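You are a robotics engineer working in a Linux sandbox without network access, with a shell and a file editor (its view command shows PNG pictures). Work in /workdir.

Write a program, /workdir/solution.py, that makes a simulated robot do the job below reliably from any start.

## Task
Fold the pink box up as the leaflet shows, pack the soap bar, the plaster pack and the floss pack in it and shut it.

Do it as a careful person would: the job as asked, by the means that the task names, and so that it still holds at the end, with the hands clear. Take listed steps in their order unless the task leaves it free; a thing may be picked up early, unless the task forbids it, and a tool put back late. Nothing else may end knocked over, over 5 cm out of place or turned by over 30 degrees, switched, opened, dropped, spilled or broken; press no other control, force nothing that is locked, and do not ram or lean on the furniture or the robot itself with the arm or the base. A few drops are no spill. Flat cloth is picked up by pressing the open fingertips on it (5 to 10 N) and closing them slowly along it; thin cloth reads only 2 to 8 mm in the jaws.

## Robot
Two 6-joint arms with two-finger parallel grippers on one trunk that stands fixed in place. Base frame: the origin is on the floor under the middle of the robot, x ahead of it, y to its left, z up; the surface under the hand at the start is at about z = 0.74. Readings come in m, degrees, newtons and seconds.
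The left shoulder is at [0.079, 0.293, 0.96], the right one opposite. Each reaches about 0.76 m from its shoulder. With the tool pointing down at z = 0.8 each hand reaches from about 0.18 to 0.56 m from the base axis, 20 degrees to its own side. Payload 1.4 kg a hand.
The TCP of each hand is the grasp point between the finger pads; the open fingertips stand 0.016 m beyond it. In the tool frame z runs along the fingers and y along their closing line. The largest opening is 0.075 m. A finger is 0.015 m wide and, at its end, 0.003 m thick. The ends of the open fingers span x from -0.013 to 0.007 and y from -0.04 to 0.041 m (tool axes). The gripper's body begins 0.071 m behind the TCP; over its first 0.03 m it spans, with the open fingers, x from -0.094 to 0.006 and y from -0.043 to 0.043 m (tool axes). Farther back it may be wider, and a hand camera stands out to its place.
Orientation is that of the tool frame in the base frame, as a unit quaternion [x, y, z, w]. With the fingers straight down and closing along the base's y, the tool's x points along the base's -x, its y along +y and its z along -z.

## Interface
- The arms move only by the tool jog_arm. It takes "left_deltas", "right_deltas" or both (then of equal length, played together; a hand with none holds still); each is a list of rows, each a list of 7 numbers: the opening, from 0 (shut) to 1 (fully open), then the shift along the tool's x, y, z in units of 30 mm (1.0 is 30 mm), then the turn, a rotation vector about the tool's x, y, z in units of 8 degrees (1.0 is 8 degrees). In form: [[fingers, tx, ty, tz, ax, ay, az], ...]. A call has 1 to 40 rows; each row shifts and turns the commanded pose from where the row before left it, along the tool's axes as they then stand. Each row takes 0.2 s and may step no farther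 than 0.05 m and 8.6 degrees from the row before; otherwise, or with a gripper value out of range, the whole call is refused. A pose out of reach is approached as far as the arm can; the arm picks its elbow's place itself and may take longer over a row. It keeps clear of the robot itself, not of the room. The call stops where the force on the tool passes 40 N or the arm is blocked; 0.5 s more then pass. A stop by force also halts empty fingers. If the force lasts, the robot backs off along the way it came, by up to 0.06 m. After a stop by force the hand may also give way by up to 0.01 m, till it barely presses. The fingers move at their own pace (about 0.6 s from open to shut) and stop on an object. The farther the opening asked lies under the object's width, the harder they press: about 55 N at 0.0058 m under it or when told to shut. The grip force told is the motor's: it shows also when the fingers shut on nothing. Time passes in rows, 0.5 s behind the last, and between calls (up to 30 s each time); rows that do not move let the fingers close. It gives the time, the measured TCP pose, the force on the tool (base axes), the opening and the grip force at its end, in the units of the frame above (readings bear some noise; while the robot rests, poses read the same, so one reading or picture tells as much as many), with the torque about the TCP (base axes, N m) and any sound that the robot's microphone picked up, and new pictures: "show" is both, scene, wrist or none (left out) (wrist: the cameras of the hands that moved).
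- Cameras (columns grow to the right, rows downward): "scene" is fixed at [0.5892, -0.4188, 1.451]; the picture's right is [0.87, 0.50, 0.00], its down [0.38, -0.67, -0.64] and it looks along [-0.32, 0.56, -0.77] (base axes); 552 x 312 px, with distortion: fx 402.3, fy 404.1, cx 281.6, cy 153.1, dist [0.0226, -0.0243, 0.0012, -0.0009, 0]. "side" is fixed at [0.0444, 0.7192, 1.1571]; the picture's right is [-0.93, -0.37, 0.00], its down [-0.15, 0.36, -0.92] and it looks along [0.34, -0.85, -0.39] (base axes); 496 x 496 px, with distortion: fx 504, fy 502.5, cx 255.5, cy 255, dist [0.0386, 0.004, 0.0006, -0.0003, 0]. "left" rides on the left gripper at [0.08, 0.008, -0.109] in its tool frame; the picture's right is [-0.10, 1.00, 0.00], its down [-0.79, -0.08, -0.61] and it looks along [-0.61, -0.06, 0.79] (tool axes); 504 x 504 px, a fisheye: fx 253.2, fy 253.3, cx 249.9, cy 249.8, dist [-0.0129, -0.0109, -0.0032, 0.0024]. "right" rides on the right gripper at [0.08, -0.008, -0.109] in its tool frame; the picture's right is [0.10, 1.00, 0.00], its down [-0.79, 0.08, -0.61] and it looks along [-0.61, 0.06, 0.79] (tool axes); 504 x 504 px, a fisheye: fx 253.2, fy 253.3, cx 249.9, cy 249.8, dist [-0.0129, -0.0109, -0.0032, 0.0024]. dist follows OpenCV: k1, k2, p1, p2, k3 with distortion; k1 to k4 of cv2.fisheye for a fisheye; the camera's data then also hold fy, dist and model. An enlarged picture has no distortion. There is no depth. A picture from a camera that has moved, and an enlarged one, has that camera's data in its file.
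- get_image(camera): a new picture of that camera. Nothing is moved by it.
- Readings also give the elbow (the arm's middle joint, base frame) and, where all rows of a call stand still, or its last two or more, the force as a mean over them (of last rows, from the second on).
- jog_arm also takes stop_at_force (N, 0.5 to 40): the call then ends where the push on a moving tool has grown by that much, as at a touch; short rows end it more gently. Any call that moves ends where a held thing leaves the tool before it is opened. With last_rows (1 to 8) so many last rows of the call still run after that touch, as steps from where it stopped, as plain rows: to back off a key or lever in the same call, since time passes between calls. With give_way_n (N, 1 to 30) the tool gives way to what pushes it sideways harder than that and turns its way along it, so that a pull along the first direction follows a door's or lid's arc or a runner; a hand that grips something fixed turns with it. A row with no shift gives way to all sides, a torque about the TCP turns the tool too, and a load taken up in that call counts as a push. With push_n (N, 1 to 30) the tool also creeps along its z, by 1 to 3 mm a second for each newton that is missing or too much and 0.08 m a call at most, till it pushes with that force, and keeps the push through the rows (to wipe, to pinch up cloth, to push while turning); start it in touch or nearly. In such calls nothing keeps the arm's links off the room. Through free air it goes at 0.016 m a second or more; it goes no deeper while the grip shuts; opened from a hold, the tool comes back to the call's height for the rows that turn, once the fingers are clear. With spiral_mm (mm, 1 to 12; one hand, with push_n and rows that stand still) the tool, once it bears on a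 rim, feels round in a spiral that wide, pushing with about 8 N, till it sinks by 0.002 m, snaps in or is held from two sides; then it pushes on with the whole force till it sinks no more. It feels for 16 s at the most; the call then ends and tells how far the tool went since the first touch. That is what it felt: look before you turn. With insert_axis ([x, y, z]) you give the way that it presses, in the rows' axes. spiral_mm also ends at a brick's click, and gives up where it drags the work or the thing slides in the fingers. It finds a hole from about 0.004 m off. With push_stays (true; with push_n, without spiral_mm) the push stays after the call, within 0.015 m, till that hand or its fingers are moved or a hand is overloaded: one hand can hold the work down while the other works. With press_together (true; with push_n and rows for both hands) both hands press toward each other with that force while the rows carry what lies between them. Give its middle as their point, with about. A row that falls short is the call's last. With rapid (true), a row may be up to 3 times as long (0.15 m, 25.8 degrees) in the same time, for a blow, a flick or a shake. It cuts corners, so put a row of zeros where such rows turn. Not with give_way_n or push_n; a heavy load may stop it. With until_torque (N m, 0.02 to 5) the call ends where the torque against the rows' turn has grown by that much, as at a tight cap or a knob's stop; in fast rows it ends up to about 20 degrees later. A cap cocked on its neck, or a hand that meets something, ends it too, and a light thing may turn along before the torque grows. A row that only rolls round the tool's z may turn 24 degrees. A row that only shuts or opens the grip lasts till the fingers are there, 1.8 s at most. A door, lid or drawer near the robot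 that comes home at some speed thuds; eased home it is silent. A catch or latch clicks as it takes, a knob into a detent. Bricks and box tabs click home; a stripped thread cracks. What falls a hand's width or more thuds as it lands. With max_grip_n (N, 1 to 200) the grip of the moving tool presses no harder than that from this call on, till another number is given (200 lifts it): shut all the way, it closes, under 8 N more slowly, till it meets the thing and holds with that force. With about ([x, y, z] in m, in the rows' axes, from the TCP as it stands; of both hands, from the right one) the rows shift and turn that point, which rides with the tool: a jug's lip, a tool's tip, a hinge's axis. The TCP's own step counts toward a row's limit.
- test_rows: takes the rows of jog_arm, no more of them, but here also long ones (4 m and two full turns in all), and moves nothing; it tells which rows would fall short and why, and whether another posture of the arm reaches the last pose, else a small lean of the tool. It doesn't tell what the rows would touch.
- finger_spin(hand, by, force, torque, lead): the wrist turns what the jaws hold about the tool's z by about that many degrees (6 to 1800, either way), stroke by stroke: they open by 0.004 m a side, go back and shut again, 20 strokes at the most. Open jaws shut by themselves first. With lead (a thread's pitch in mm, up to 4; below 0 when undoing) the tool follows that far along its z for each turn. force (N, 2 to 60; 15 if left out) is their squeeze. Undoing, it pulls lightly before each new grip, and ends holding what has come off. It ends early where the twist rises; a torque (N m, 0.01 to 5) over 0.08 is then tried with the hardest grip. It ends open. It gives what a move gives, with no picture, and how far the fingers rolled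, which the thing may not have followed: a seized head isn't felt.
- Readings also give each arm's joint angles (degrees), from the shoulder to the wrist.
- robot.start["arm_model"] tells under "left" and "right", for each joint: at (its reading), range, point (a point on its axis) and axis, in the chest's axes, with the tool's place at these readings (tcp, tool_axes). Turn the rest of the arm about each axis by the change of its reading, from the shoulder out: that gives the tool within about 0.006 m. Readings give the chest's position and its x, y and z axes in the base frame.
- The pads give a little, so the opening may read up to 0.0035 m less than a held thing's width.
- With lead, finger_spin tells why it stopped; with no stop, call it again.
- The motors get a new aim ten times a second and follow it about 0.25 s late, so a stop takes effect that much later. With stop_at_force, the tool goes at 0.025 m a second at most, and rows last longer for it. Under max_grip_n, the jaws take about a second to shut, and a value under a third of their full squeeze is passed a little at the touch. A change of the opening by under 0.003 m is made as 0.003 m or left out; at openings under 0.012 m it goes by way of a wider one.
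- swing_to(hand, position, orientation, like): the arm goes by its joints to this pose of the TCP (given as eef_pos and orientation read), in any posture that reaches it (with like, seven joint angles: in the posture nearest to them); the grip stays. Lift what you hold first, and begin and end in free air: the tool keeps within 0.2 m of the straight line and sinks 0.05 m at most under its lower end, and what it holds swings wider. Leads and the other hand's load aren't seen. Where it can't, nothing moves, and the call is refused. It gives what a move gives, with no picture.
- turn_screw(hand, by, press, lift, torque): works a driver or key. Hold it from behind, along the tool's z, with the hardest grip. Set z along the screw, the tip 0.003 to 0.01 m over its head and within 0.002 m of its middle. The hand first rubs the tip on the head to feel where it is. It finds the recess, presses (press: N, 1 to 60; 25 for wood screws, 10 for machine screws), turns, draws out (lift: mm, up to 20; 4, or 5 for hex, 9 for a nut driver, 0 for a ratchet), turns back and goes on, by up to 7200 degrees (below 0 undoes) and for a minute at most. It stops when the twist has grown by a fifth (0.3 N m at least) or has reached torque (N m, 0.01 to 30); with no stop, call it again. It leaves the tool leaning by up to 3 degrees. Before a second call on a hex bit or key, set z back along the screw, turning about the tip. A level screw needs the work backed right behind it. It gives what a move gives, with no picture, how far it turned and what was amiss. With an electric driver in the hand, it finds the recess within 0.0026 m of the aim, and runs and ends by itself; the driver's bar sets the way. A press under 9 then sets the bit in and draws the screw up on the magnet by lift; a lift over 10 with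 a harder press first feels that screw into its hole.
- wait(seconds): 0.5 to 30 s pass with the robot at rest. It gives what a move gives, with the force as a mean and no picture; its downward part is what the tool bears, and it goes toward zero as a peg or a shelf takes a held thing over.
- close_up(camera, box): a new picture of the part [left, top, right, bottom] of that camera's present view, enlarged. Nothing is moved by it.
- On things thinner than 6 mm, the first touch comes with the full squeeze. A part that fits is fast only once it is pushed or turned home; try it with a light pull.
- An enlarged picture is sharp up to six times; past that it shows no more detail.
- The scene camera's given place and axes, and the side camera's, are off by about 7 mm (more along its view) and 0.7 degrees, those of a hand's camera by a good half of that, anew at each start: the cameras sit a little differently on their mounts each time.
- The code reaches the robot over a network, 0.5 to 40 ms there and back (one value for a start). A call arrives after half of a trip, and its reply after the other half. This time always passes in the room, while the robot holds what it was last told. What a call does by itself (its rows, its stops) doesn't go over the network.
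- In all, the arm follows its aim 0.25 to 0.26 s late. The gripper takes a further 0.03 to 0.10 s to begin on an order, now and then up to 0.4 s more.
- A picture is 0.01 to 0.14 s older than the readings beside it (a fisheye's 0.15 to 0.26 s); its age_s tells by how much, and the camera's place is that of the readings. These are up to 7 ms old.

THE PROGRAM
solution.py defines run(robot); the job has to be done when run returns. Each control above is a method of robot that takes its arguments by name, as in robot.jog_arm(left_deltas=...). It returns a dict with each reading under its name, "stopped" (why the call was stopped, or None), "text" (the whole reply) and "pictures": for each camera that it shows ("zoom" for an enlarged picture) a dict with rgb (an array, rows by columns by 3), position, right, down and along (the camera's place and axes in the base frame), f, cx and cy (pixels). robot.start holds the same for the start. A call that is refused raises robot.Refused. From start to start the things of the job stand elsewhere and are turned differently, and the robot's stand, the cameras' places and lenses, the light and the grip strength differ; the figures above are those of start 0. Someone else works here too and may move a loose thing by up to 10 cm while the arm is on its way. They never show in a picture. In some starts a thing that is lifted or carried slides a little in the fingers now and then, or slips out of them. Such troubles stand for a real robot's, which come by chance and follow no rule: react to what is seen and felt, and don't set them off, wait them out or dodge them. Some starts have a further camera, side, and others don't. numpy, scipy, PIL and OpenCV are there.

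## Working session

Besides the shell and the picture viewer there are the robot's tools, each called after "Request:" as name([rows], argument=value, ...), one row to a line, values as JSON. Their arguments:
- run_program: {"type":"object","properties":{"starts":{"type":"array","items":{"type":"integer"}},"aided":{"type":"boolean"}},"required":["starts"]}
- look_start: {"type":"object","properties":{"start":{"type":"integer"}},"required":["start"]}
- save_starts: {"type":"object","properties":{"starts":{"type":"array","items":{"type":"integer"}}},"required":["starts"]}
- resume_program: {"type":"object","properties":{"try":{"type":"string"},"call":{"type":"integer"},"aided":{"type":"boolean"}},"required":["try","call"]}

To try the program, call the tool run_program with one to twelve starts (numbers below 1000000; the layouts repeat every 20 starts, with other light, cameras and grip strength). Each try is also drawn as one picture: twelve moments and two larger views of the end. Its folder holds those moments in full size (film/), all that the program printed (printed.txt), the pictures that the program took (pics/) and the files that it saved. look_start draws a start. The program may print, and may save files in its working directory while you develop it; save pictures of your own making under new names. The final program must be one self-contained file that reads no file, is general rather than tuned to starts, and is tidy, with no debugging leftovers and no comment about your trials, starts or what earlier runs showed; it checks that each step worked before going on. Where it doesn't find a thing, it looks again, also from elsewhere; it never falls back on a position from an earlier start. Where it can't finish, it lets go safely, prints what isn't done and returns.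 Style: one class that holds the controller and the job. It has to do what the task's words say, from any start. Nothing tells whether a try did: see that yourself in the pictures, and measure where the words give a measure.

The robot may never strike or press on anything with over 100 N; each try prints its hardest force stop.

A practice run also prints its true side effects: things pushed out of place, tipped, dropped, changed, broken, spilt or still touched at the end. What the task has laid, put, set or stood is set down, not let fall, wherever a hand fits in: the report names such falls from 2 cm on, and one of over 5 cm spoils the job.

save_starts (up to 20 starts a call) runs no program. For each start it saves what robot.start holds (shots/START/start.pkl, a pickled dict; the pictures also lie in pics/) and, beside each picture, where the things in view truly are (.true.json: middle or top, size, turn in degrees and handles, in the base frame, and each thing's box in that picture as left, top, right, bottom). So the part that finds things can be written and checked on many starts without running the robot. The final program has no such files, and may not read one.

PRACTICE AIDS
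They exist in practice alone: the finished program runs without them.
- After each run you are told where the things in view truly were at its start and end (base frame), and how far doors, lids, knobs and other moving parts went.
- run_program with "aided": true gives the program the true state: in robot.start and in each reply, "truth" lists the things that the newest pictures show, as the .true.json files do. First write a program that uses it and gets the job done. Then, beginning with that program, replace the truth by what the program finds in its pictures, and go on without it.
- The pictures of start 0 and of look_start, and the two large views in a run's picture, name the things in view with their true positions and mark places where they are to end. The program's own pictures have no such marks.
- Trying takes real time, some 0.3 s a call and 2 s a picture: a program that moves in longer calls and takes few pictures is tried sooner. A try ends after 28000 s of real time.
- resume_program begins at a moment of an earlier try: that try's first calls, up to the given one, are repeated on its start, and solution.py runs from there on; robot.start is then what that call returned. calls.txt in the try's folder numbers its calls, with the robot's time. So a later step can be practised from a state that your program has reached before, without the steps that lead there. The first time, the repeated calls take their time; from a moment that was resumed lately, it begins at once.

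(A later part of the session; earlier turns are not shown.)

```bash
cd /workdir && ls && wc -l src/* dev/* && cat src/00_head.py
```

```text
cal1.pkl
cal1.py
cal2.py
dev
geo0.py
handfit.py
l2.sh
last.sh
mk.sh
mock.py
mont.py
pics
rect.py
runs
shots
showtrue.py
solution.py
src
src_049
src_old
start0
tips.py
tips2.py
tri.py
  325 src/00_head.py
  281 src/10_arm.py
  163 src/20_see.py
   46 src/25_find.py
  266 src/30_fold.py
  128 src/40_lid.py
    7 dev/a1.py
    4 dev/a2.py
    9 dev/a3.py
   37 dev/blk.py
   27 dev/e1.py
   23 dev/e2.py
   22 dev/e3.py
   22 dev/e4.py
   22 dev/e5.py
   25 dev/e6.py
   21 dev/e7.py
   27 dev/e8.py
   19 dev/e9.py
   18 dev/fric.py
   61 dev/geom.py
   83 dev/harness.py
    8 dev/jl.py
   33 dev/lib0.py
    6 dev/m.py
   26 dev/st.py
   13 dev/stiff.py
    8 dev/tail.py
   17 dev/top.py
 1747 total
"""Fold a roll-end postal box from its flat blank, pack three things in it and shut it.

Box frame: origin on the table under the middle of the base, y toward the lid, x toward the side that lies
farther from the robot. It is left-handed where the lid lies to the robot's right, so that the same moves
serve with the hands' parts swapped. Places in the box frame and openings are in mm, the room is in metres.
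"""
from collections import namedtuple

import cv2
import numpy as np
from scipy.ndimage import map_coordinates
from scipy.spatial.transform import Rotation

MM = 0.001
HANDS = ("left", "right")
JOINTS = [0, 1, 3, 4, 5, 6]
OPENING = 75
CARD = 3 * MM
X, Y, UP = np.eye(3)
SIDE, END = {1: "far", -1: "near"}, {1: "back", -1: "front"}
COMPLIANCE = 1.1 / np.array([80, 80, 80, 10, 10, 10])


def mirrored(points):
    return [(-x, y) for x, y in reversed(points)]


def symmetric(half):
    return half + mirrored(half)


def blank_panels():
    """Name: (parent, point on the crease, crease direction, outline), in mm on the flat blank."""
    side = [(86.5, -78.3), (135.4, -78.3), (135.4, 78.3), (86.5, 78.3)]
    front_ear = [(89.5, -137.7), (123.2, -137.7), (133.4, -118), (133.4, -78.3), (89.5, -78.3)]
    back_ear = [(89.5, 78.3), (133.4, 78.3), (133.4, 113.7), (123, 133.7), (89.5, 133.7)]
    wing = [(82.2, 136), (92.6, 139.5), (105.3, 151.3), (114.3, 164.6), (122.8, 181.6), (122.8, 260), (82.2, 277.3)]
    inner = [(29.5, -184.2), (32.5, -187.2), (62.5, -187.2), (65.5, -184.2), (80.7, -184.2), (83.5, -137.3)]
    return {
        "base": (None, (0, 0), (1, 0), symmetric([(86.5, -81.6), (86.5, 81.6)])),
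        "far side": ("base", (86.5, 0), (0, -1), side),
        "near side": ("base", (-86.5, 0), (0, 1), mirrored(side)),
        "far front ear": ("far side", (0, -78.3), (-1, 0), front_ear),
        "near front ear": ("near side", (0, -78.3), (-1, 0), mirrored(front_ear)),
        "far back ear": ("far side", (0, 78.3), (1, 0), back_ear),
        "near back ear": ("near side", (0, 78.3), (1, 0), mirrored(back_ear)),
        "front wall": ("base", (0, -81.6), (-1, 0), symmetric([(88, -130.6), (88, -81.6)])),
        "wall top": ("front wall", (0, -130.6), (-1, 0), symmetric([(83.5, -137.3), (83.5, -130.6)])),
        "inner wall": ("wall top", (0, -137.3), (-1, 0), symmetric(inner)),
        "back wall": ("base", (0, 81.6), (1, 0), symmetric([(86.5, 81.6), (86.5, 130.7)])),
        "lid": ("back wall", (0, 130.7), (1, 0), symmetric([(82.2, 130.7), (82.2, 283.6)])),
        "far wing": ("lid", (82.2, 0), (0, -1), wing),
        "near wing": ("lid", (-82.2, 0), (0, 1), mirrored(wing)),
        "flap": ("lid", (0, 283.6), (1, 0), symmetric([(76.7, 283.6), (65.2, 324)])),
    }


PANELS = blank_panels()
CREASES = list(PANELS)[1:]

# Length, width and height of the things to pack (mm).
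GOODS = {"soap bar": (78, 50, 20), "plaster pack": (70, 46, 19), "floss pack": (56, 48, 18)}
TABLE = 0.74

# Fingertip paths that fold the front: y and z (mm), the hand's lean and roll, its opening, and its push along y and z (N).
HOOK = [(-165, 28, 0, 40, 0, 0.7, 0.7), (-156, 49, 0, 20, 0, 1.5, 0.5), (-137, 66, 0, -5, 0, 2.5, -0.5), (-119, 68, 0, -28, 0, 3.5, -2),
        (-103, 61, 0, -28, 0, 3.5, -2.5), (-97, 57, 0, -25, 0, 3, -3)]
ROLL = [(-150, 5, 0, 55, 75, 0, 0), (-128, 6, 0, 55, 75, 0.5, 1), (-119, 18, 0, 56, 75, 1.5, 2.5), (-111, 27, 0, 58, 75, 2, 2),
        (-101, 33, 0, 58, 75, 3, 1.5), (-90, 37, 0, 58, 75, 3.5, 0), (-80, 37, 0, 58, 75, 4, -1.5), (-80, 35, 0, 52, 56, 4, -3),
        (-80, 35, 0, 26, 46, 4, -5), (-80, 33, -4, 11, 39, 4, -7), (-81, 30, -12, 3, 32, 3, -7), (-82, 27, -20, 2, 23, 1.5, -5),
        (-83, 25, -24, 1, 14, 0, -4)]

# Places in the estimator's state: the box, its creases, then the errors of each arm and fixed camera.
BOX, HANDED = slice(0, 4), 4
FOLD = {name: 5 + i for i, name in enumerate(CREASES)}
SHAPE = 5 + len(CREASES)
ARM_PRIOR = {
    "zero": [0.015, 0.015, 0.015, 0.02, 0.02, 0.05],
    "gain": [0.01] * 6,
    "sag": [0.0, 0.0015, 0.0015, 0.008, 0.01, 0.0],
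    "play": [0.002, 0.001, 0.001, 0.002, 0.002, 0.003],
    "local": [0.002, 0.002, 0.003, 0.004, 0.004, 0.004],
    "foot": [0.002] * 3 + [0.004] * 3,
    "mount": [0.003] * 3 + [0.005] * 3,
}
ARM_SIZE = 6 * len(ARM_PRIOR)
ARM = {hand: {kind: slice(SHAPE + i * ARM_SIZE + 6 * j, SHAPE + i * ARM_SIZE + 6 * j + 6)
              for j, kind in enumerate(ARM_PRIOR)} for i, hand in enumerate(HANDS)}
FIXED = {name: slice(SHAPE + 2 * ARM_SIZE + 6 * i, SHAPE + 2 * ARM_SIZE + 6 * i + 6)
         for i, name in enumerate(("scene", "side"))}
STATES = SHAPE + 2 * ARM_SIZE + 12


# A true tool pose, an opening, and the (force, point) pairs that the hand is to press with there.
Aim = namedtuple("Aim", "pose width pushes")

# A picture and the true pose of its camera.
View = namedtuple("View", "picture camera")


class Failed(Exception):
    """A step of the job could not be done."""


def unit(v):
    return np.asarray(v, float) / np.linalg.norm(v)


def skew(v):
    return np.array([[0, -v[2], v[1]], [v[2], 0, -v[0]], [-v[1], v[0], 0]])


def exp_turn(vector):
    """Rotation matrix of a rotation vector in radians."""
    return cv2.Rodrigues(np.asarray(vector, float))[0]


def log_turn(matrix):
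    return Rotation.from_matrix(matrix).as_rotvec()


def turn(axis, degrees):
    return exp_turn(unit(axis) * np.radians(degrees))


def frame(position, rotation):
    pose = np.eye(4)
    pose[:3, :3], pose[:3, 3] = rotation, position
    return pose


def nudge(six):
    return frame(six[:3], exp_turn(six[3:]))


def carry(pose, points):
    return np.asarray(points, float) @ pose[:3, :3].T + pose[:3, 3]


def between(a, b, share):
    rotation = a[:3, :3] @ exp_turn(share * log_turn(a[:3, :3].T @ b[:3, :3]))
    return frame(a[:3, 3] + share * (b[:3, 3] - a[:3, 3]), rotation)


def gap(a, b):
    """Distance and angle between two poses."""
    return np.linalg.norm(a[:3, 3] - b[:3, 3]), np.degrees(np.linalg.norm(log_turn(a[:3, :3].T @ b[:3, :3])))


def stance(yaw=0, lean=0, roll=0):
    """Tool axes. At yaw 0 the jaws close along y, lean points the fingers toward x and roll toward y."""
    return turn(UP, yaw) @ turn(X, roll) @ turn(Y, -lean) @ np.diag([-1.0, 1.0, -1.0])


def polar(degrees):
    return np.cos(np.radians(degrees)), np.sin(np.radians(degrees))


def given_camera(picture):
    axes = np.array([picture["right"], picture["down"], picture["along"]]).T
    return frame(picture["position"], Rotation.from_matrix(axes).as_matrix())


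def project(picture, camera, points):
    """Pixels of points, for the lens of this picture standing at this pose."""
    x, y, z = np.moveaxis((points - camera[:3, 3]) @ camera[:3, :3], -1, 0)
    k = picture.get("dist")
    if picture.get("model") == "fisheye":
        radius = np.hypot(x, y) + 1e-12
        angle = np.arctan2(radius, z)
        scale = angle * np.polyval([k[3], k[2], k[1], k[0], 1], np.minimum(angle, 1.2) ** 2) / radius
        x, y = x * scale, y * scale
    else:
        x, y = x / np.maximum(z, MM), y / np.maximum(z, MM)
        if k is not None:
            r2 = np.minimum(x * x + y * y, 1.0)
            scale = np.polyval([k[4], k[1], k[0], 1], r2)
            x, y = (x * scale + 2 * k[2] * x * y + k[3] * (r2 + 2 * x * x),
                    y * scale + 2 * k[3] * x * y + k[2] * (r2 + 2 * y * y))
    return np.stack([picture["cx"] + picture["f"] * x, picture["cy"] + picture.get("fy", picture["f"]) * y], -1)


def sample(image, pixels):
    return map_coordinates(image, [pixels[..., 1], pixels[..., 0]], order=1, cval=np.nan)


def box_frame(shape):
    return frame(shape[:3], exp_turn(UP * shape[3]) @ np.diag([np.sign(shape[HANDED]), 1, 1]))


def panel_poses(shape):
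    """Pose of each panel (mapping flat-blank points to the room) and each crease's point and axis."""
    poses = {"base": box_frame(shape) @ frame(UP * CARD / 2, np.eye(3))}
    axes = {}
    for name in CREASES:
        parent, point, direction, _ = PANELS[name]
        point, direction = np.array([*point, 0]) * MM, np.array([*direction, 0.0])
        rotation = exp_turn(direction * shape[FOLD[name]])
        poses[name] = poses[parent] @ frame(point - rotation @ point, rotation)
        axes[name] = carry(poses[parent], point), poses[parent][:3, :3] @ direction * np.sign(shape[HANDED])
    return poses, axes


def crease_of(name):
    """A point on a panel's crease and the way out from it to the panel's edge, on the flat blank."""
    _, point, direction, _ = PANELS[name]
    return np.array([*point, 0.0]), np.cross(UP, [*direction, 0.0])


def outline(name):
    return np.array(PANELS[name][3], float) * MM


def on_panel(name, points, margin=0.0):
    """Whether flat-blank points lie on the panel's convex hull, widened by the margin."""
    corners = cv2.convexHull(outline(name).astype(np.float32))[:, 0].astype(float)
    along = np.roll(corners, -1, 0) - corners
    outward = np.c_[along[:, 1], -along[:, 0]] / np.linalg.norm(along, axis=1)[:, None]
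    return (points[..., :2] @ outward.T - (corners * outward).sum(1) < margin).all(-1)


def rim_samples(name, step=5 * MM):
    """Points along a panel's outline, their outward normals, and the panel (or "") creased on there."""
    corners = outline(name)
    relatives = [other for other in PANELS if PANELS[other][0] == name or other == PANELS[name][0]]
    points, normals = [], []
    for a, b in zip(corners, np.roll(corners, -1, 0)):
        length = np.linalg.norm(b - a)
        if length > 10 * MM:
            count = max(1, round((length - 5 * MM) / step))
            along = (b - a) / length
            for distance in 2.5 * MM + (np.arange(count) + 0.5) / count * (length - 5 * MM):
                points.append([*(a + along * distance), 0])
                normals.append([along[1], -along[0], 0])
    points, normals = np.array(points), np.array(normals)
    joined = np.full(len(points), "", object)
    for other in relatives:
        joined[on_panel(other, points + 0.5 * MM * normals)] = other
    return points, normals, joined


def overhead(view, middle, cells, step):
    """The view as seen from straight above, on a square grid of a level plane; rows go along x. Black where unseen."""
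    offsets = np.arange(-cells, cells + 1) * step
    points = np.stack(np.meshgrid(offsets, offsets, [0.0], indexing="ij"), -1)[:, :, 0] + middle
    pixels = project(view.picture, view.camera, points).astype(np.float32)
    return cv2.remap(view.picture["rgb"], pixels[..., 0], pixels[..., 1], cv2.INTER_LINEAR).astype(np.float32)


def shadow(view, faces, middle, cells, step):
    """The cells of such a grid that the faces (polygons in the room) hide from the view."""
    eye, hidden = view.camera[:3, 3], np.zeros((2 * cells + 1,) * 2, np.uint8)
    for face in faces:
        reach = 1 / np.maximum((eye[2] - face[:, 2:]) / (eye[2] - middle[2]), 0.25)
        corners = (eye + (face - eye) * reach - middle)[:, 1::-1] / step + cells
        cv2.fillPoly(hidden, [np.round(corners * 16).astype(np.int32)], 1, shift=4)
    return hidden


def balanced(rgb):
    """Colours as shares of those of the pale table nearby."""
    light = rgb.mean(-1)
    pale = (np.ptp(rgb, axis=-1) < 0.2 * light) & (light > 0.55 * np.percentile(light, 90))
    if pale.sum() < 50:
        return rgb / 180
    typical = np.median(rgb[pale], axis=0)
    pale &= np.ptp(rgb / typical, axis=-1) < 0.07 * light / typical.mean()
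    small = cv2.resize(np.dstack([rgb, np.ones_like(light)]) * pale[..., None], (24, 24), interpolation=cv2.INTER_AREA)
    near = cv2.resize(cv2.GaussianBlur(small, (0, 0), 1.2), light.shape[::-1]) + 0.01 * np.r_[typical, 1]
    return (rgb * near[..., 3:] / near[..., :3]).astype(np.float32)


def likeness(name, rgb):
    """1 where an overhead picture has the colour of the named thing, -1 where it has another, 0 where it is dark."""
    red, green, blue = np.moveaxis(balanced(rgb), -1, 0)
    total = red + green + blue + 0.1
    if name == "soap bar":
        like = (green - blue) / total > 0.14
    elif name == "plaster pack":
        like = (red - np.maximum(green, blue)) / total > 0.27
    elif name == "floss pack":
        like = (blue > red) & ((blue > 1.11) | ((blue - red) / total > 0.05) & (blue > 0.7))
    else:
        like = ((red - green) / total > 0.055) & ((red - green) / total < 0.3) & (blue > 0.9 * green)
    return np.where(like & (total > 0.4), 1, np.where(total > 1.5, -1, 0)).astype(np.float32)


def match(name, views, faces_at, middle, yaws, span, radius, step):
    """How well a thing's shadow fits its colour, for each yaw and each shift from the middle by up to span.

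    A thing that is wholly seen in one view scores about 1 there.
    """
    cells, around = round(radius / step), np.ones((5, 5), np.uint8)
    scores = np.zeros((len(yaws),) + (2 * round(span / step) + 1,) * 2, np.float32)
    for view in views:
        colour = likeness(name, overhead(view, middle, cells + round(span / step), step))
        for score, yaw in zip(scores, yaws):
            inside = shadow(view, faces_at(yaw), middle, cells, step)
            score += cv2.matchTemplate(colour, (2.0 * inside - cv2.dilate(inside, around)).astype(np.float32), cv2.TM_CCORR) / max(inside.sum(), 1)
    return scores


def best_match(scores, middle, yaws, step):
    """The best place (x, y, yaw) of a match, and its score."""
    turned, row, column = np.unravel_index(scores.argmax(), scores.shape)
    return np.r_[middle[:2] + (np.array([row, column]) - scores.shape[1] // 2) * step, yaws[turned]], float(scores.max())


def block_faces(name, place, table):
    """The faces that show a thing's colour: of the white floss pack only the top does."""
    length, width, height = np.multiply(GOODS[name], MM)
    ring = np.array([(1, 1, 0), (-1, 1, 0), (-1, -1, 0), (1, -1, 0)]) * (length / 2, width / 2, 0)
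    low = carry(frame([*place[:2], table], exp_turn(UP * place[2])), ring)
    high = low + height * UP
    sides = [np.array([low[i - 1], low[i], high[i], high[i - 1]]) for i in range(4)]
    return [high] + sides * (name != "floss pack")


def box_faces(shape):
    return [carry(pose, np.c_[outline(name), np.zeros(len(outline(name)))]) for name, pose in panel_poses(shape)[0].items()]


RIMS = {name: rim_samples(name) for name in PANELS}
```

```bash
cd /workdir && cat src/10_arm.py src/20_see.py
```

```text
class BoxPacker:
    """Controller for the two arms, estimator of the box and of the arms' errors, and the job itself."""

    def __init__(self, robot):
        self.robot = robot
        self.reading = robot.start
        self.model = robot.start["arm_model"]
        self.chest = frame(robot.start["chest position"], np.array(robot.start["chest axes"]).T)
        self.command = {hand: self.read_pose(hand) for hand in HANDS}
        self.opening = {hand: OPENING for hand in HANDS}
        self.joints = {hand: self.read_joints(hand) for hand in HANDS}
        self.slack = {hand: np.zeros(6) for hand in HANDS}
        self.mount = {hand: np.linalg.inv(self.read_pose(hand)) @ given_camera(robot.start["pictures"][hand])
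                      for hand in HANDS}
        self.state = np.zeros(STATES)
        spread = np.zeros(STATES)
        spread[BOX] = 0.01, 0.01, 0.003, 0.03
        for hand in HANDS:
            for kind, values in ARM_PRIOR.items():
                spread[ARM[hand][kind]] = values
        for place in FIXED.values():
            spread[place] = [0.006] * 3 + [0.01] * 3
        self.covariance = np.diag(spread ** 2)

    # ---------------------------------------------------------------- kinematics

    def read_pose(self, hand):
        return frame(self.reading[hand + "_eef_pos"], Rotation.from_quat(self.reading[hand + "_orientation"]).as_matrix())

    def read_joints(self, hand):
        return np.radians(self.reading[hand + "_joint angles"])[JOINTS]

    def forward(self, hand, joints):
        """Tool pose, and a point on and the direction of each joint's axis."""
        model = self.model[hand]
        pose, points, axes = self.chest, [], []
        for angle, j in zip(joints, JOINTS):
            point, axis = np.array(model["point"][j]), unit(model["axis"][j])
            points.append(carry(pose, point))
            axes.append(pose[:3, :3] @ axis)
            rotation = exp_turn(axis * (angle - np.radians(model["at"][j])))
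            pose = pose @ frame(point - rotation @ point, rotation)
        return pose @ frame(model["tcp"], np.array(model["tool_axes"]).T), np.array(points), np.array(axes)

    def inverse(self, hand, pose, seed):
        """Joint angles near the seed that give the pose; None where there are none."""
        joints = np.array(seed)
        for _ in range(25):
            now, points, axes = self.forward(hand, joints)
            miss = np.r_[pose[:3, 3] - now[:3, 3], log_turn(pose[:3, :3] @ now[:3, :3].T)]
            if np.abs(miss).max() < 2e-4:
                return joints
            jacobian = np.vstack([np.cross(axes, now[:3, 3] - points).T, axes.T])
            step = np.linalg.solve(jacobian.T @ jacobian + 1e-5 * np.eye(6), jacobian.T @ miss)
            joints = joints + step * min(1.0, 0.5 / np.abs(step).max())
        return None

    def joint_room(self, hand, joints):
        """Degrees left to the nearest joint limit; the stretched elbow counts as one."""
        if joints is None:
            return -90.0
        low, high = np.array(self.model[hand]["range"], float)[JOINTS].T
        low[2] = max(low[2], 20.0)
        return min((np.degrees(joints) - low).min(), (high - np.degrees(joints)).min())

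    def error_factors(self, hand, joints):
        """What each kind of joint error is multiplied by in this posture."""
        tool, points, axes = self.forward(hand, joints)
        masses = [(1.4, points[1:3].mean(0)), (1.0, points[2:4].mean(0)), (0.45, points[4]), (0.4, points[5]),
                  (0.7, carry(tool, [-0.04, 0, -0.1]))]
        torque = np.array([sum(mass * 9.81 * np.cross(UP, centre - points[j]) @ axes[j]
                               for mass, centre in masses[max(j - 1, 0):]) for j in range(6)])
        middle = np.radians([35, 35, 90, 35, 90, 0])
        return {"zero": np.ones(6), "gain": joints - middle, "sag": torque - [0, 10, 5, 0, 0, 0],
                "play": self.slack[hand], "local": np.ones(6)}

    def true_tool(self, hand, joints, about=None):
        """Where the tool truly is at these joint readings.

        With about (a point in the tool frame) also the derivative of its shift and turn by the state.
        """
        places, factors = ARM[hand], self.error_factors(hand, joints)
        tool, points, axes = self.forward(hand, joints + sum(self.state[places[k]] * f for k, f in factors.items()))
        foot = frame(points[0], np.eye(3))
        tool = foot @ nudge(self.state[places["foot"]]) @ np.linalg.inv(foot) @ tool
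        if about is None:
            return tool
        point = carry(tool, about)
        by_joint = np.vstack([np.cross(axes, point - points).T, axes.T])
        derivative = np.zeros((6, STATES))
        for kind, factor in factors.items():
            derivative[:, places[kind]] = by_joint * factor
        derivative[:, places["foot"]] = np.block([[np.eye(3), -skew(point - points[0])], [np.zeros((3, 3)), np.eye(3)]])
        return tool, derivative

    def tool(self, hand):
        return self.true_tool(hand, self.joints[hand])

    def as_read(self, hand, pose, seed):
        """The reading, and its joint angles, at which the tool truly stands at this pose."""
        aim, joints = pose, seed
        for _ in range(2):
            joints = self.inverse(hand, aim, joints)
            if joints is None:
                return aim, None
            aim = pose @ np.linalg.inv(self.true_tool(hand, joints)) @ self.forward(hand, joints)[0]
        return aim, self.inverse(hand, aim, joints)

    def travelled(self, hand, joints):
        """Note a change of posture: the gears' play goes to one side, and local errors are forgotten."""
        change = joints - self.joints[hand]
        self.joints[hand] = joints
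        self.slack[hand] = np.clip(self.slack[hand] - change / 0.005, -1, 1)
        place, keep = ARM[hand]["local"], np.exp(-np.linalg.norm(change) / 1.0)
        self.state[place] *= keep
        self.covariance[place] *= keep
        self.covariance[:, place] *= keep
        self.covariance[place, place] += np.diag((1 - keep ** 2) * np.square(ARM_PRIOR["local"]))

    def reach(self, hand, pose):
        """Joint angles for a true pose, whatever the arm's present posture; None where there are none."""
        foot = self.forward(hand, self.joints[hand])[1][0]
        bearing = np.arctan2(pose[1, 3] - foot[1], pose[0, 3] - foot[0])
        twist = (bearing - np.arctan2(-pose[1, 0], -pose[0, 0]) + np.pi) % (2 * np.pi) - np.pi
        side = 1 if hand == "right" else -1
        joints = self.as_read(hand, pose, [side * bearing, 0.6, 1.6, 0.6, 1.6, side * twist])[1]
        return joints if self.joint_room(hand, joints) > 2 else None

    def leaning(self, hand, pose):
        """The pose, leaned away from the arm's foot by as little as brings it within reach."""
        across = np.cross(pose[:3, 3] - self.forward(hand, self.joints[hand])[1][0], UP)
        for lean in (0, 5, 10, 15, 20, 25, 30, 40, 50, -10, -20):
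            leaned = frame(pose[:3, 3], turn(across, lean) @ pose[:3, :3])
            if self.reach(hand, leaned) is not None:
                return leaned
        raise Failed(f"the {hand} arm cannot reach {np.round(pose[:3, 3], 3)}")

    # ---------------------------------------------------------------- motion

    def take_reading(self, reply):
        self.reading = reply
        self.clicks += reply.get("heard", "").count("click")
        for hand in HANDS:
            joints = self.inverse(hand, self.read_pose(hand), self.read_joints(hand))
            self.travelled(hand, self.read_joints(hand) if joints is None else joints)

    def wait(self, seconds):
        self.take_reading(self.robot.wait(seconds=seconds))

    def jog(self, steps, **options):
        """Command each hand's list of (pose as read, opening), one a row. Returns whether all rows ran."""
        for first in range(0, len(next(iter(steps.values()))), 40):
            rows = {hand: [] for hand in steps}
            for hand in steps:
                for pose, width in steps[hand][first:first + 40]:
                    step = np.linalg.inv(self.command[hand]) @ pose
                    shift, twist = step[:3, 3], log_turn(step[:3, :3])
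                    rows[hand].append([float(v) for v in (width / OPENING, *(shift / 0.03), *(np.degrees(twist) / 8))])
                    self.command[hand], self.opening[hand] = self.command[hand] @ nudge(np.r_[shift, twist]), width
            reply = self.robot.jog_arm(**{hand + "_deltas": rows[hand] for hand in steps}, **options)
            self.take_reading(reply)
            if reply["stopped"] or "out of reach" in reply["text"]:
                self.command.update({hand: self.read_pose(hand) for hand in steps})
                self.adrift |= set(steps)
                return False
        return True

    def swing(self, hand, pose):
        """Go by the joints to a true pose in free air; this also makes the commanded pose known again after a stop."""
        pose, joints = self.as_read(hand, pose, self.reach(hand, pose))
        self.take_reading(self.robot.swing_to(hand=hand, position=pose[:3, 3].tolist(), like=np.insert(np.degrees(joints), 2, 0).tolist(),
                                              orientation=Rotation.from_matrix(pose[:3, :3]).as_quat().tolist()))
        self.command[hand] = pose
        self.adrift.discard(hand)

    def command_for(self, hand, aim):
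        """The command under which the soft joints come to rest at the aim, pressing as it asks."""
        pose, joints = self.as_read(hand, aim.pose, self.joints[hand])
        if self.joint_room(hand, joints) < 0.5:
            raise Failed(f"the {hand} arm cannot reach {np.round(aim.pose[:3, 3], 3)}")
        self.travelled(hand, joints)
        if not aim.pushes:
            return pose
        _, points, axes = self.forward(hand, joints)
        torque = sum(np.cross(axes, point - points) @ force for force, point in aim.pushes)
        return self.forward(hand, joints + torque * COMPLIANCE)[0]

    def move_both(self, plans, pace=30, **options):
        """Take the hands through their aims together, along straight lines, by at most pace (mm) a row."""
        steps = {hand: [(self.command[hand], self.opening[hand])] for hand in plans}
        for aims in zip(*plans.values()):
            legs = {hand: (*steps[hand][-1], self.command_for(hand, aim), aim.width) for hand, aim in zip(plans, aims)}
            gaps = np.array([gap(start, end) for start, _, end, _ in legs.values()])
            count = max(1, int(np.ceil((gaps / [pace * MM, 8]).max())))
            for hand, (start, first, end, last) in legs.items():
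                steps[hand] += [(between(start, end, share), last if min(first, last) == 0 else first + share * (last - first))
                                for share in np.arange(1, count + 1) / count]
        return self.jog({hand: rows[1:] for hand, rows in steps.items()}, **options)

    def move(self, hand, aims, pace=30, **options):
        return self.move_both({hand: aims}, pace, **options)

    def settle(self, hand, aim, within=0.7 * MM):
        """Work against the joints' friction until the tool rests at the aim."""
        for _ in range(3):
            miss = aim.pose[:3, 3] - self.tool(hand)[:3, 3]
            if np.linalg.norm(miss) < within:
                return
            shifted = frame(np.clip(miss, -6 * MM, 6 * MM), np.eye(3)) @ self.command[hand]
            self.jog({hand: [(shifted, self.opening[hand])]})

    def follow(self, hand, aims, pace=6):
        """Go through the aims one by one, making up at each for what the load held the tool back at the last."""
        offset = np.zeros(3)
        for aim in aims:
            self.move(hand, [aim._replace(pose=frame(offset, np.eye(3)) @ aim.pose)], pace)
            offset = np.clip(offset + 0.7 * (aim.pose[:3, 3] - self.tool(hand)[:3, 3]), -15 * MM, 15 * MM)

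    def jaws(self, hand, width, force=200):
        """Open or shut the fingers, squeezing with no more than the force. Returns the opening reached."""
        self.jog({hand: [(self.command[hand], width)]}, max_grip_n=force)
        return self.width(hand)

    def width(self, hand):
        return self.reading[hand + "_width"] / MM

    def raised(self, hand, pose, height):
        rise = max(0.0, self.state[2] + height * MM - pose[2, 3])
        return self.leaning(hand, frame(UP * rise, np.eye(3)) @ pose)

    def travel(self, hand, aim, height=120):
        """Go up to the height, across by the joints, and down to the aim."""
        start, end = self.raised(hand, self.tool(hand), height), self.raised(hand, aim.pose, height)
        if hand in self.adrift:
            self.move(hand, [Aim(start, self.opening[hand], ())], 45)
            self.swing(hand, start)
        first, last = self.reach(hand, start), self.reach(hand, end)
        count = max(1, int(np.ceil(np.abs(last - first).max() / 0.25)))
        across = [self.true_tool(hand, first + (last - first) * k / count) for k in range(1, count + 1)]
        aims = [Aim(start, self.opening[hand], ())] + [Aim(pose, aim.width, ()) for pose in across] + [aim]
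        if not self.move(hand, aims, 45):
            raise Failed(f"the {hand} arm was stopped on its way")

    def ease(self, hand, rise=20):
        """Stop pressing where the hand now is, then lift it."""
        here = self.tool(hand)
        self.move(hand, [Aim(frame(UP * up * MM, np.eye(3)) @ here, self.opening[hand], ()) for up in (3, rise)], 20)

    def withdraw(self, hand, back=55):
        """Stop pressing, and draw the fingers back along their length."""
        here = frame(3 * MM * UP, np.eye(3)) @ self.tool(hand)
        self.move(hand, [Aim(here @ frame(-way * MM * UP, np.eye(3)), self.opening[hand], ()) for way in (0, back)], 20)

    def park(self, hand, height=120):
        side = 1 if hand == "left" else -1
        pose = frame([0.29, side * 0.36, self.state[2] + 0.24], stance(-side * 45, 5))
        self.travel(hand, Aim(pose, self.opening[hand], ()), height)

    def aim(self, point, axes, width=0, finger=0, force=None, other_force=None):
        """Aim that puts a fingertip (1 or -1; 0 for their middle) at a point of the box frame.

        That fingertip presses with the force, and the opposite one with the other force.
        """
        box, point = box_frame(self.state), np.array(point, float)
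        tip = np.array([2, finger * width / 2, 15.5])
        pose = box @ frame((point - axes @ tip) * MM, axes) @ np.diag([1, np.sign(self.state[HANDED]), 1, 1])
        places = (force, point), (other_force, point - axes[:, 1] * finger * width)
        return Aim(pose, width, [(box[:3, :3] @ push, carry(box, at * MM)) for push, at in places if push is not None])

    def hand_at(self, end):
        """The hand on the side of the box's lid (1) or of its front (-1)."""
        return "left" if end * np.cos(self.state[3]) > 0 else "right"

    def within_reach(self, hand, aims):
        return all(self.reach(hand, aim.pose) is not None for aim in aims)

    def fingertip(self, hand, finger=0):
        """Where a fingertip is in the box frame."""
        tip = np.array([2, np.sign(self.state[HANDED]) * finger * self.width(hand) / 2, 15.5]) * MM
        return carry(np.linalg.inv(box_frame(self.state)) @ self.tool(hand), tip) / MM

    # ---------------------------------------------------------------- estimation

    def absorb(self, derivative, miss, noise):
        """Kalman update with measurements that miss their prediction by this much."""
        spread = derivative @ self.covariance @ derivative.T + np.diag(np.square(noise) * np.ones(len(miss)))
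        gain = np.linalg.solve(spread, derivative @ self.covariance).T
        self.state += gain @ miss
        self.covariance -= gain @ spread @ gain.T

    def expect(self, name, degrees, doubt):
        """Forget what was known of a crease, and take it to stand within doubt of these degrees."""
        place = FOLD[name]
        self.state[place] = np.radians(degrees)
        self.covariance[place], self.covariance[:, place] = 0, 0
        self.covariance[place, place] = np.radians(doubt) ** 2

    def unsettle(self, shift, degrees):
        """Allow for the box having been moved by about that much."""
        self.covariance[BOX, BOX] += np.diag([shift * MM, shift * MM, 0, np.radians(degrees)]) ** 2

    def angle(self, name):
        return np.degrees(self.state[FOLD[name]])

    def camera(self, name, picture):
        """A camera's true pose, and the derivative of its shift and turn by the state."""
        if name in FIXED:
            given, error = given_camera(picture), self.state[FIXED[name]]
            derivative = np.zeros((6, STATES))
            derivative[:, FIXED[name]] = np.eye(6)
            return frame(given[:3, 3] + error[:3], exp_turn(error[3:]) @ given[:3, :3]), derivative
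        mount = self.mount[name] @ nudge(self.state[ARM[name]["mount"]])
        tool, derivative = self.true_tool(name, self.joints[name], about=mount[:3, 3])
        pose = tool @ mount
        derivative[:, ARM[name]["mount"]] = np.kron(np.eye(2), pose[:3, :3])
        return pose, derivative

    def find_fingertips(self, hand, picture):
        """Learn how the hand's camera sits on its mount from where it shows the open fingertips."""
        bright = picture["rgb"].max(-1).astype(np.float32)
        along, across = np.arange(-26, 16, 0.25), np.arange(-18, 18, 0.25)
        place = ARM[hand]["mount"]
        for side in (-1, 1):
            tip = np.array([4.5 * MM, side * (self.reading[hand + "_width"] / 2 + 1.2 * MM), 16.5 * MM])
            mount = self.mount[hand] @ nudge(self.state[place])
            pixel = project(picture, mount, tip)
            ahead = unit(pixel - project(picture, mount, tip + np.array([0, side, -10]) * MM))
            aside = np.array([-ahead[1], ahead[0]])
            patch = sample(bright, pixel + along[:, None, None] * ahead + across[None, :, None] * aside)
            dark, light = np.percentile(patch, [4, 70])
            labels = cv2.connectedComponents((patch < (dark + light) / 2).astype(np.uint8))[1]
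            if light < 1.6 * dark or not labels[0].any():
                continue
            finger = labels == np.bincount(labels[0][labels[0] > 0]).argmax()
            end = np.nonzero(finger.any(1))[0].max()
            near_end = finger[max(end - 12, 0):end - 4]
            if end < 20 or end > len(along) - 4 or near_end.sum(1).max() > 40:
                continue
            seen = pixel + along[end] * ahead + (near_end * across).sum() / near_end.sum() * aside
            derivative = np.zeros((2, STATES))
            derivative[:, place] = np.array([project(picture, mount @ nudge(1e-4 * e), tip) - pixel for e in np.eye(6)]).T / 1e-4
            self.absorb(derivative, seen - pixel, 0.5)

    def visible_rims(self, shape, camera):
        """Sample points on the rims of the panels' faces that the camera sees."""
        poses, _ = panel_poses(shape)
        eye = camera[:3, 3]
        parts = []
        for index, (name, (points, normals, joined)) in enumerate(RIMS.items()):
            facing = np.sign(carry(np.linalg.inv(poses[name]), eye)[2])
            keep = joined == ""
            parts.append((np.full(keep.sum(), index), points[keep] + facing * CARD / 2 * UP, normals[keep]))
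        owner, points, normals = (np.concatenate(column) for column in zip(*parts))
        stack = np.array(list(poses.values()))[owner]
        room = np.einsum("nij,nj->ni", stack[:, :3, :3], points) + stack[:, :3, 3]
        seen = np.ones(len(owner), bool)
        for index, name in enumerate(PANELS):
            back = np.linalg.inv(poses[name])
            local, origin = carry(back, room), carry(back, eye)
            behind = (local[:, 2] * np.sign(origin[2]) < -CARD) & (owner != index)
            share = local[:, 2] / (local[:, 2] - origin[2] + 1e-12)
            seen &= ~(behind & on_panel(name, local + share[:, None] * (origin - local), 1.5 * MM))
        return owner[seen], points[seen], normals[seen]

    @staticmethod
    def rim_pixels(picture, camera, shape, owner, points):
        """Pixels of panel points and their derivative by the camera's pose and the box's shape."""
        poses, axes = panel_poses(shape)
        stack = np.array(list(poses.values()))[owner]
        room = np.einsum("nij,nj->ni", stack[:, :3, :3], points) + stack[:, :3, 3]
        pixels = project(picture, camera, room)
        by_point = np.stack([project(picture, camera, room + 1e-5 * e) - pixels for e in np.eye(3)], -1) / 1e-5
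        motion = np.zeros((len(room), 3, 6 + SHAPE))
        motion[:, :, :3], motion[:, :, 6:9] = -np.eye(3), np.eye(3)
        for k, e in enumerate(np.eye(3)):
            motion[:, :, 3 + k] = -np.cross(e, room - camera[:3, 3])
        motion[:, :, 9] = np.cross(UP, room - shape[:3])
        for index, name in enumerate(PANELS):
            rows = owner == index
            while name != "base":
                motion[rows, :, 6 + FOLD[name]] = np.cross(axes[name][1], room[rows] - axes[name][0])
                name = PANELS[name][0]
        return pixels, by_point @ motion

    @staticmethod
    def match_rims(layers, pixels, normals, reach):
        """Offset along each normal of the step from pink card to something else; nan where none shows."""
        offsets = np.arange(-reach - 4, reach + 4.01, 0.5)
        pinkness, light, redness = (sample(layer, pixels[:, None] + normals[:, None] * offsets[:, None]) for layer in layers)
        fits = (pinkness[:, :-16] > 0.07) & (pinkness[:, 16:] < 0.05) & (light[:, 16:] > 0.65 * light[:, :-16])
        step = np.nan_to_num(np.where(fits, redness[:, 6:-10] - redness[:, 10:-6], 0))
        rows, best = np.arange(len(step)), step.argmax(1)
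        inside = np.clip(best, 1, step.shape[1] - 2)
        a, b, c = (step[rows, inside + k] for k in (-1, 0, 1))
        fine = np.clip(0.5 * (a - c) / np.minimum(a - 2 * b + c, -1e-6), -0.5, 0.5)
        return np.where((b > 8) & (best == inside), offsets[8:-8][inside] + 0.5 * fine, np.nan)

    def fit_picture(self, name, picture):
        """Fit the box's outline to a picture and update the state. Returns how many rim points agreed."""
        rgb = cv2.GaussianBlur(picture["rgb"].astype(np.float32), (0, 0), 0.7)
        redness = rgb[..., 0] - rgb[..., 1]
        layers = redness / (rgb[..., 0] + rgb[..., 1] + 20), rgb.mean(-1), redness
        start, derivative = self.camera(name, picture)
        link = np.vstack([derivative, np.eye(SHAPE, STATES)])
        prior = link @ self.covariance @ link.T + np.diag([0.0003 ** 2] * 3 + [0.001 ** 2] * 3 + [1e-10] * SHAPE)
        firmness = np.linalg.inv(prior)
        change = np.zeros(6 + SHAPE)

        def placed():
            return frame(start[:3, 3] + change[:3], exp_turn(change[3:6]) @ start[:3, :3]), self.state[:SHAPE] + change[6:]

        for reach in (30, 20, 12, 6, 4, 3):
            camera, shape = placed()
            owner, points, outward = self.visible_rims(shape, camera)
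            pixels, _ = self.rim_pixels(picture, camera, shape, owner, points)
            along = self.rim_pixels(picture, camera, shape, owner, points + MM * np.cross(UP, outward))[0] - pixels
            out = self.rim_pixels(picture, camera, shape, owner, points + MM * outward)[0] - pixels
            normals = np.c_[along[:, 1], -along[:, 0]] / (np.linalg.norm(along, axis=1)[:, None] + 1e-9)
            normals *= np.sign((normals * out).sum(1))[:, None]
            found = self.match_rims(layers, pixels, normals, reach)
            good = np.isfinite(found)
            if good.sum() < 20:
                return 0
            owner, points, normals, targets = owner[good], points[good], normals[good], (pixels + found[:, None] * normals)[good]
            for _ in range(4):
                pixels, slope = self.rim_pixels(picture, *placed(), owner, points)
                miss, slope = ((targets - pixels) * normals).sum(1), np.einsum("ni,nij->nj", normals, slope)
                width = max(0.7, reach / 5)
                weight = 1 / (1 + (miss / width) ** 2) / (1.5 * width) ** 2
                evidence = slope.T @ (slope * weight[:, None])
                change += np.linalg.solve(evidence + firmness, slope.T @ (weight * miss) - firmness @ change)
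        gain = self.covariance @ link.T @ firmness
        self.state += gain @ change
        self.covariance -= gain @ (prior - np.linalg.inv(evidence + firmness)) @ gain.T
        self.covariance = (self.covariance + self.covariance.T) / 2
        return int((np.abs(miss) < 1).sum())

    def look(self, name, fingertips=False):
        picture = self.robot.get_image(camera=name)["pictures"][name]
        if fingertips:
            self.find_fingertips(name, picture)
        self.fit_picture(name, picture)
        return picture
```

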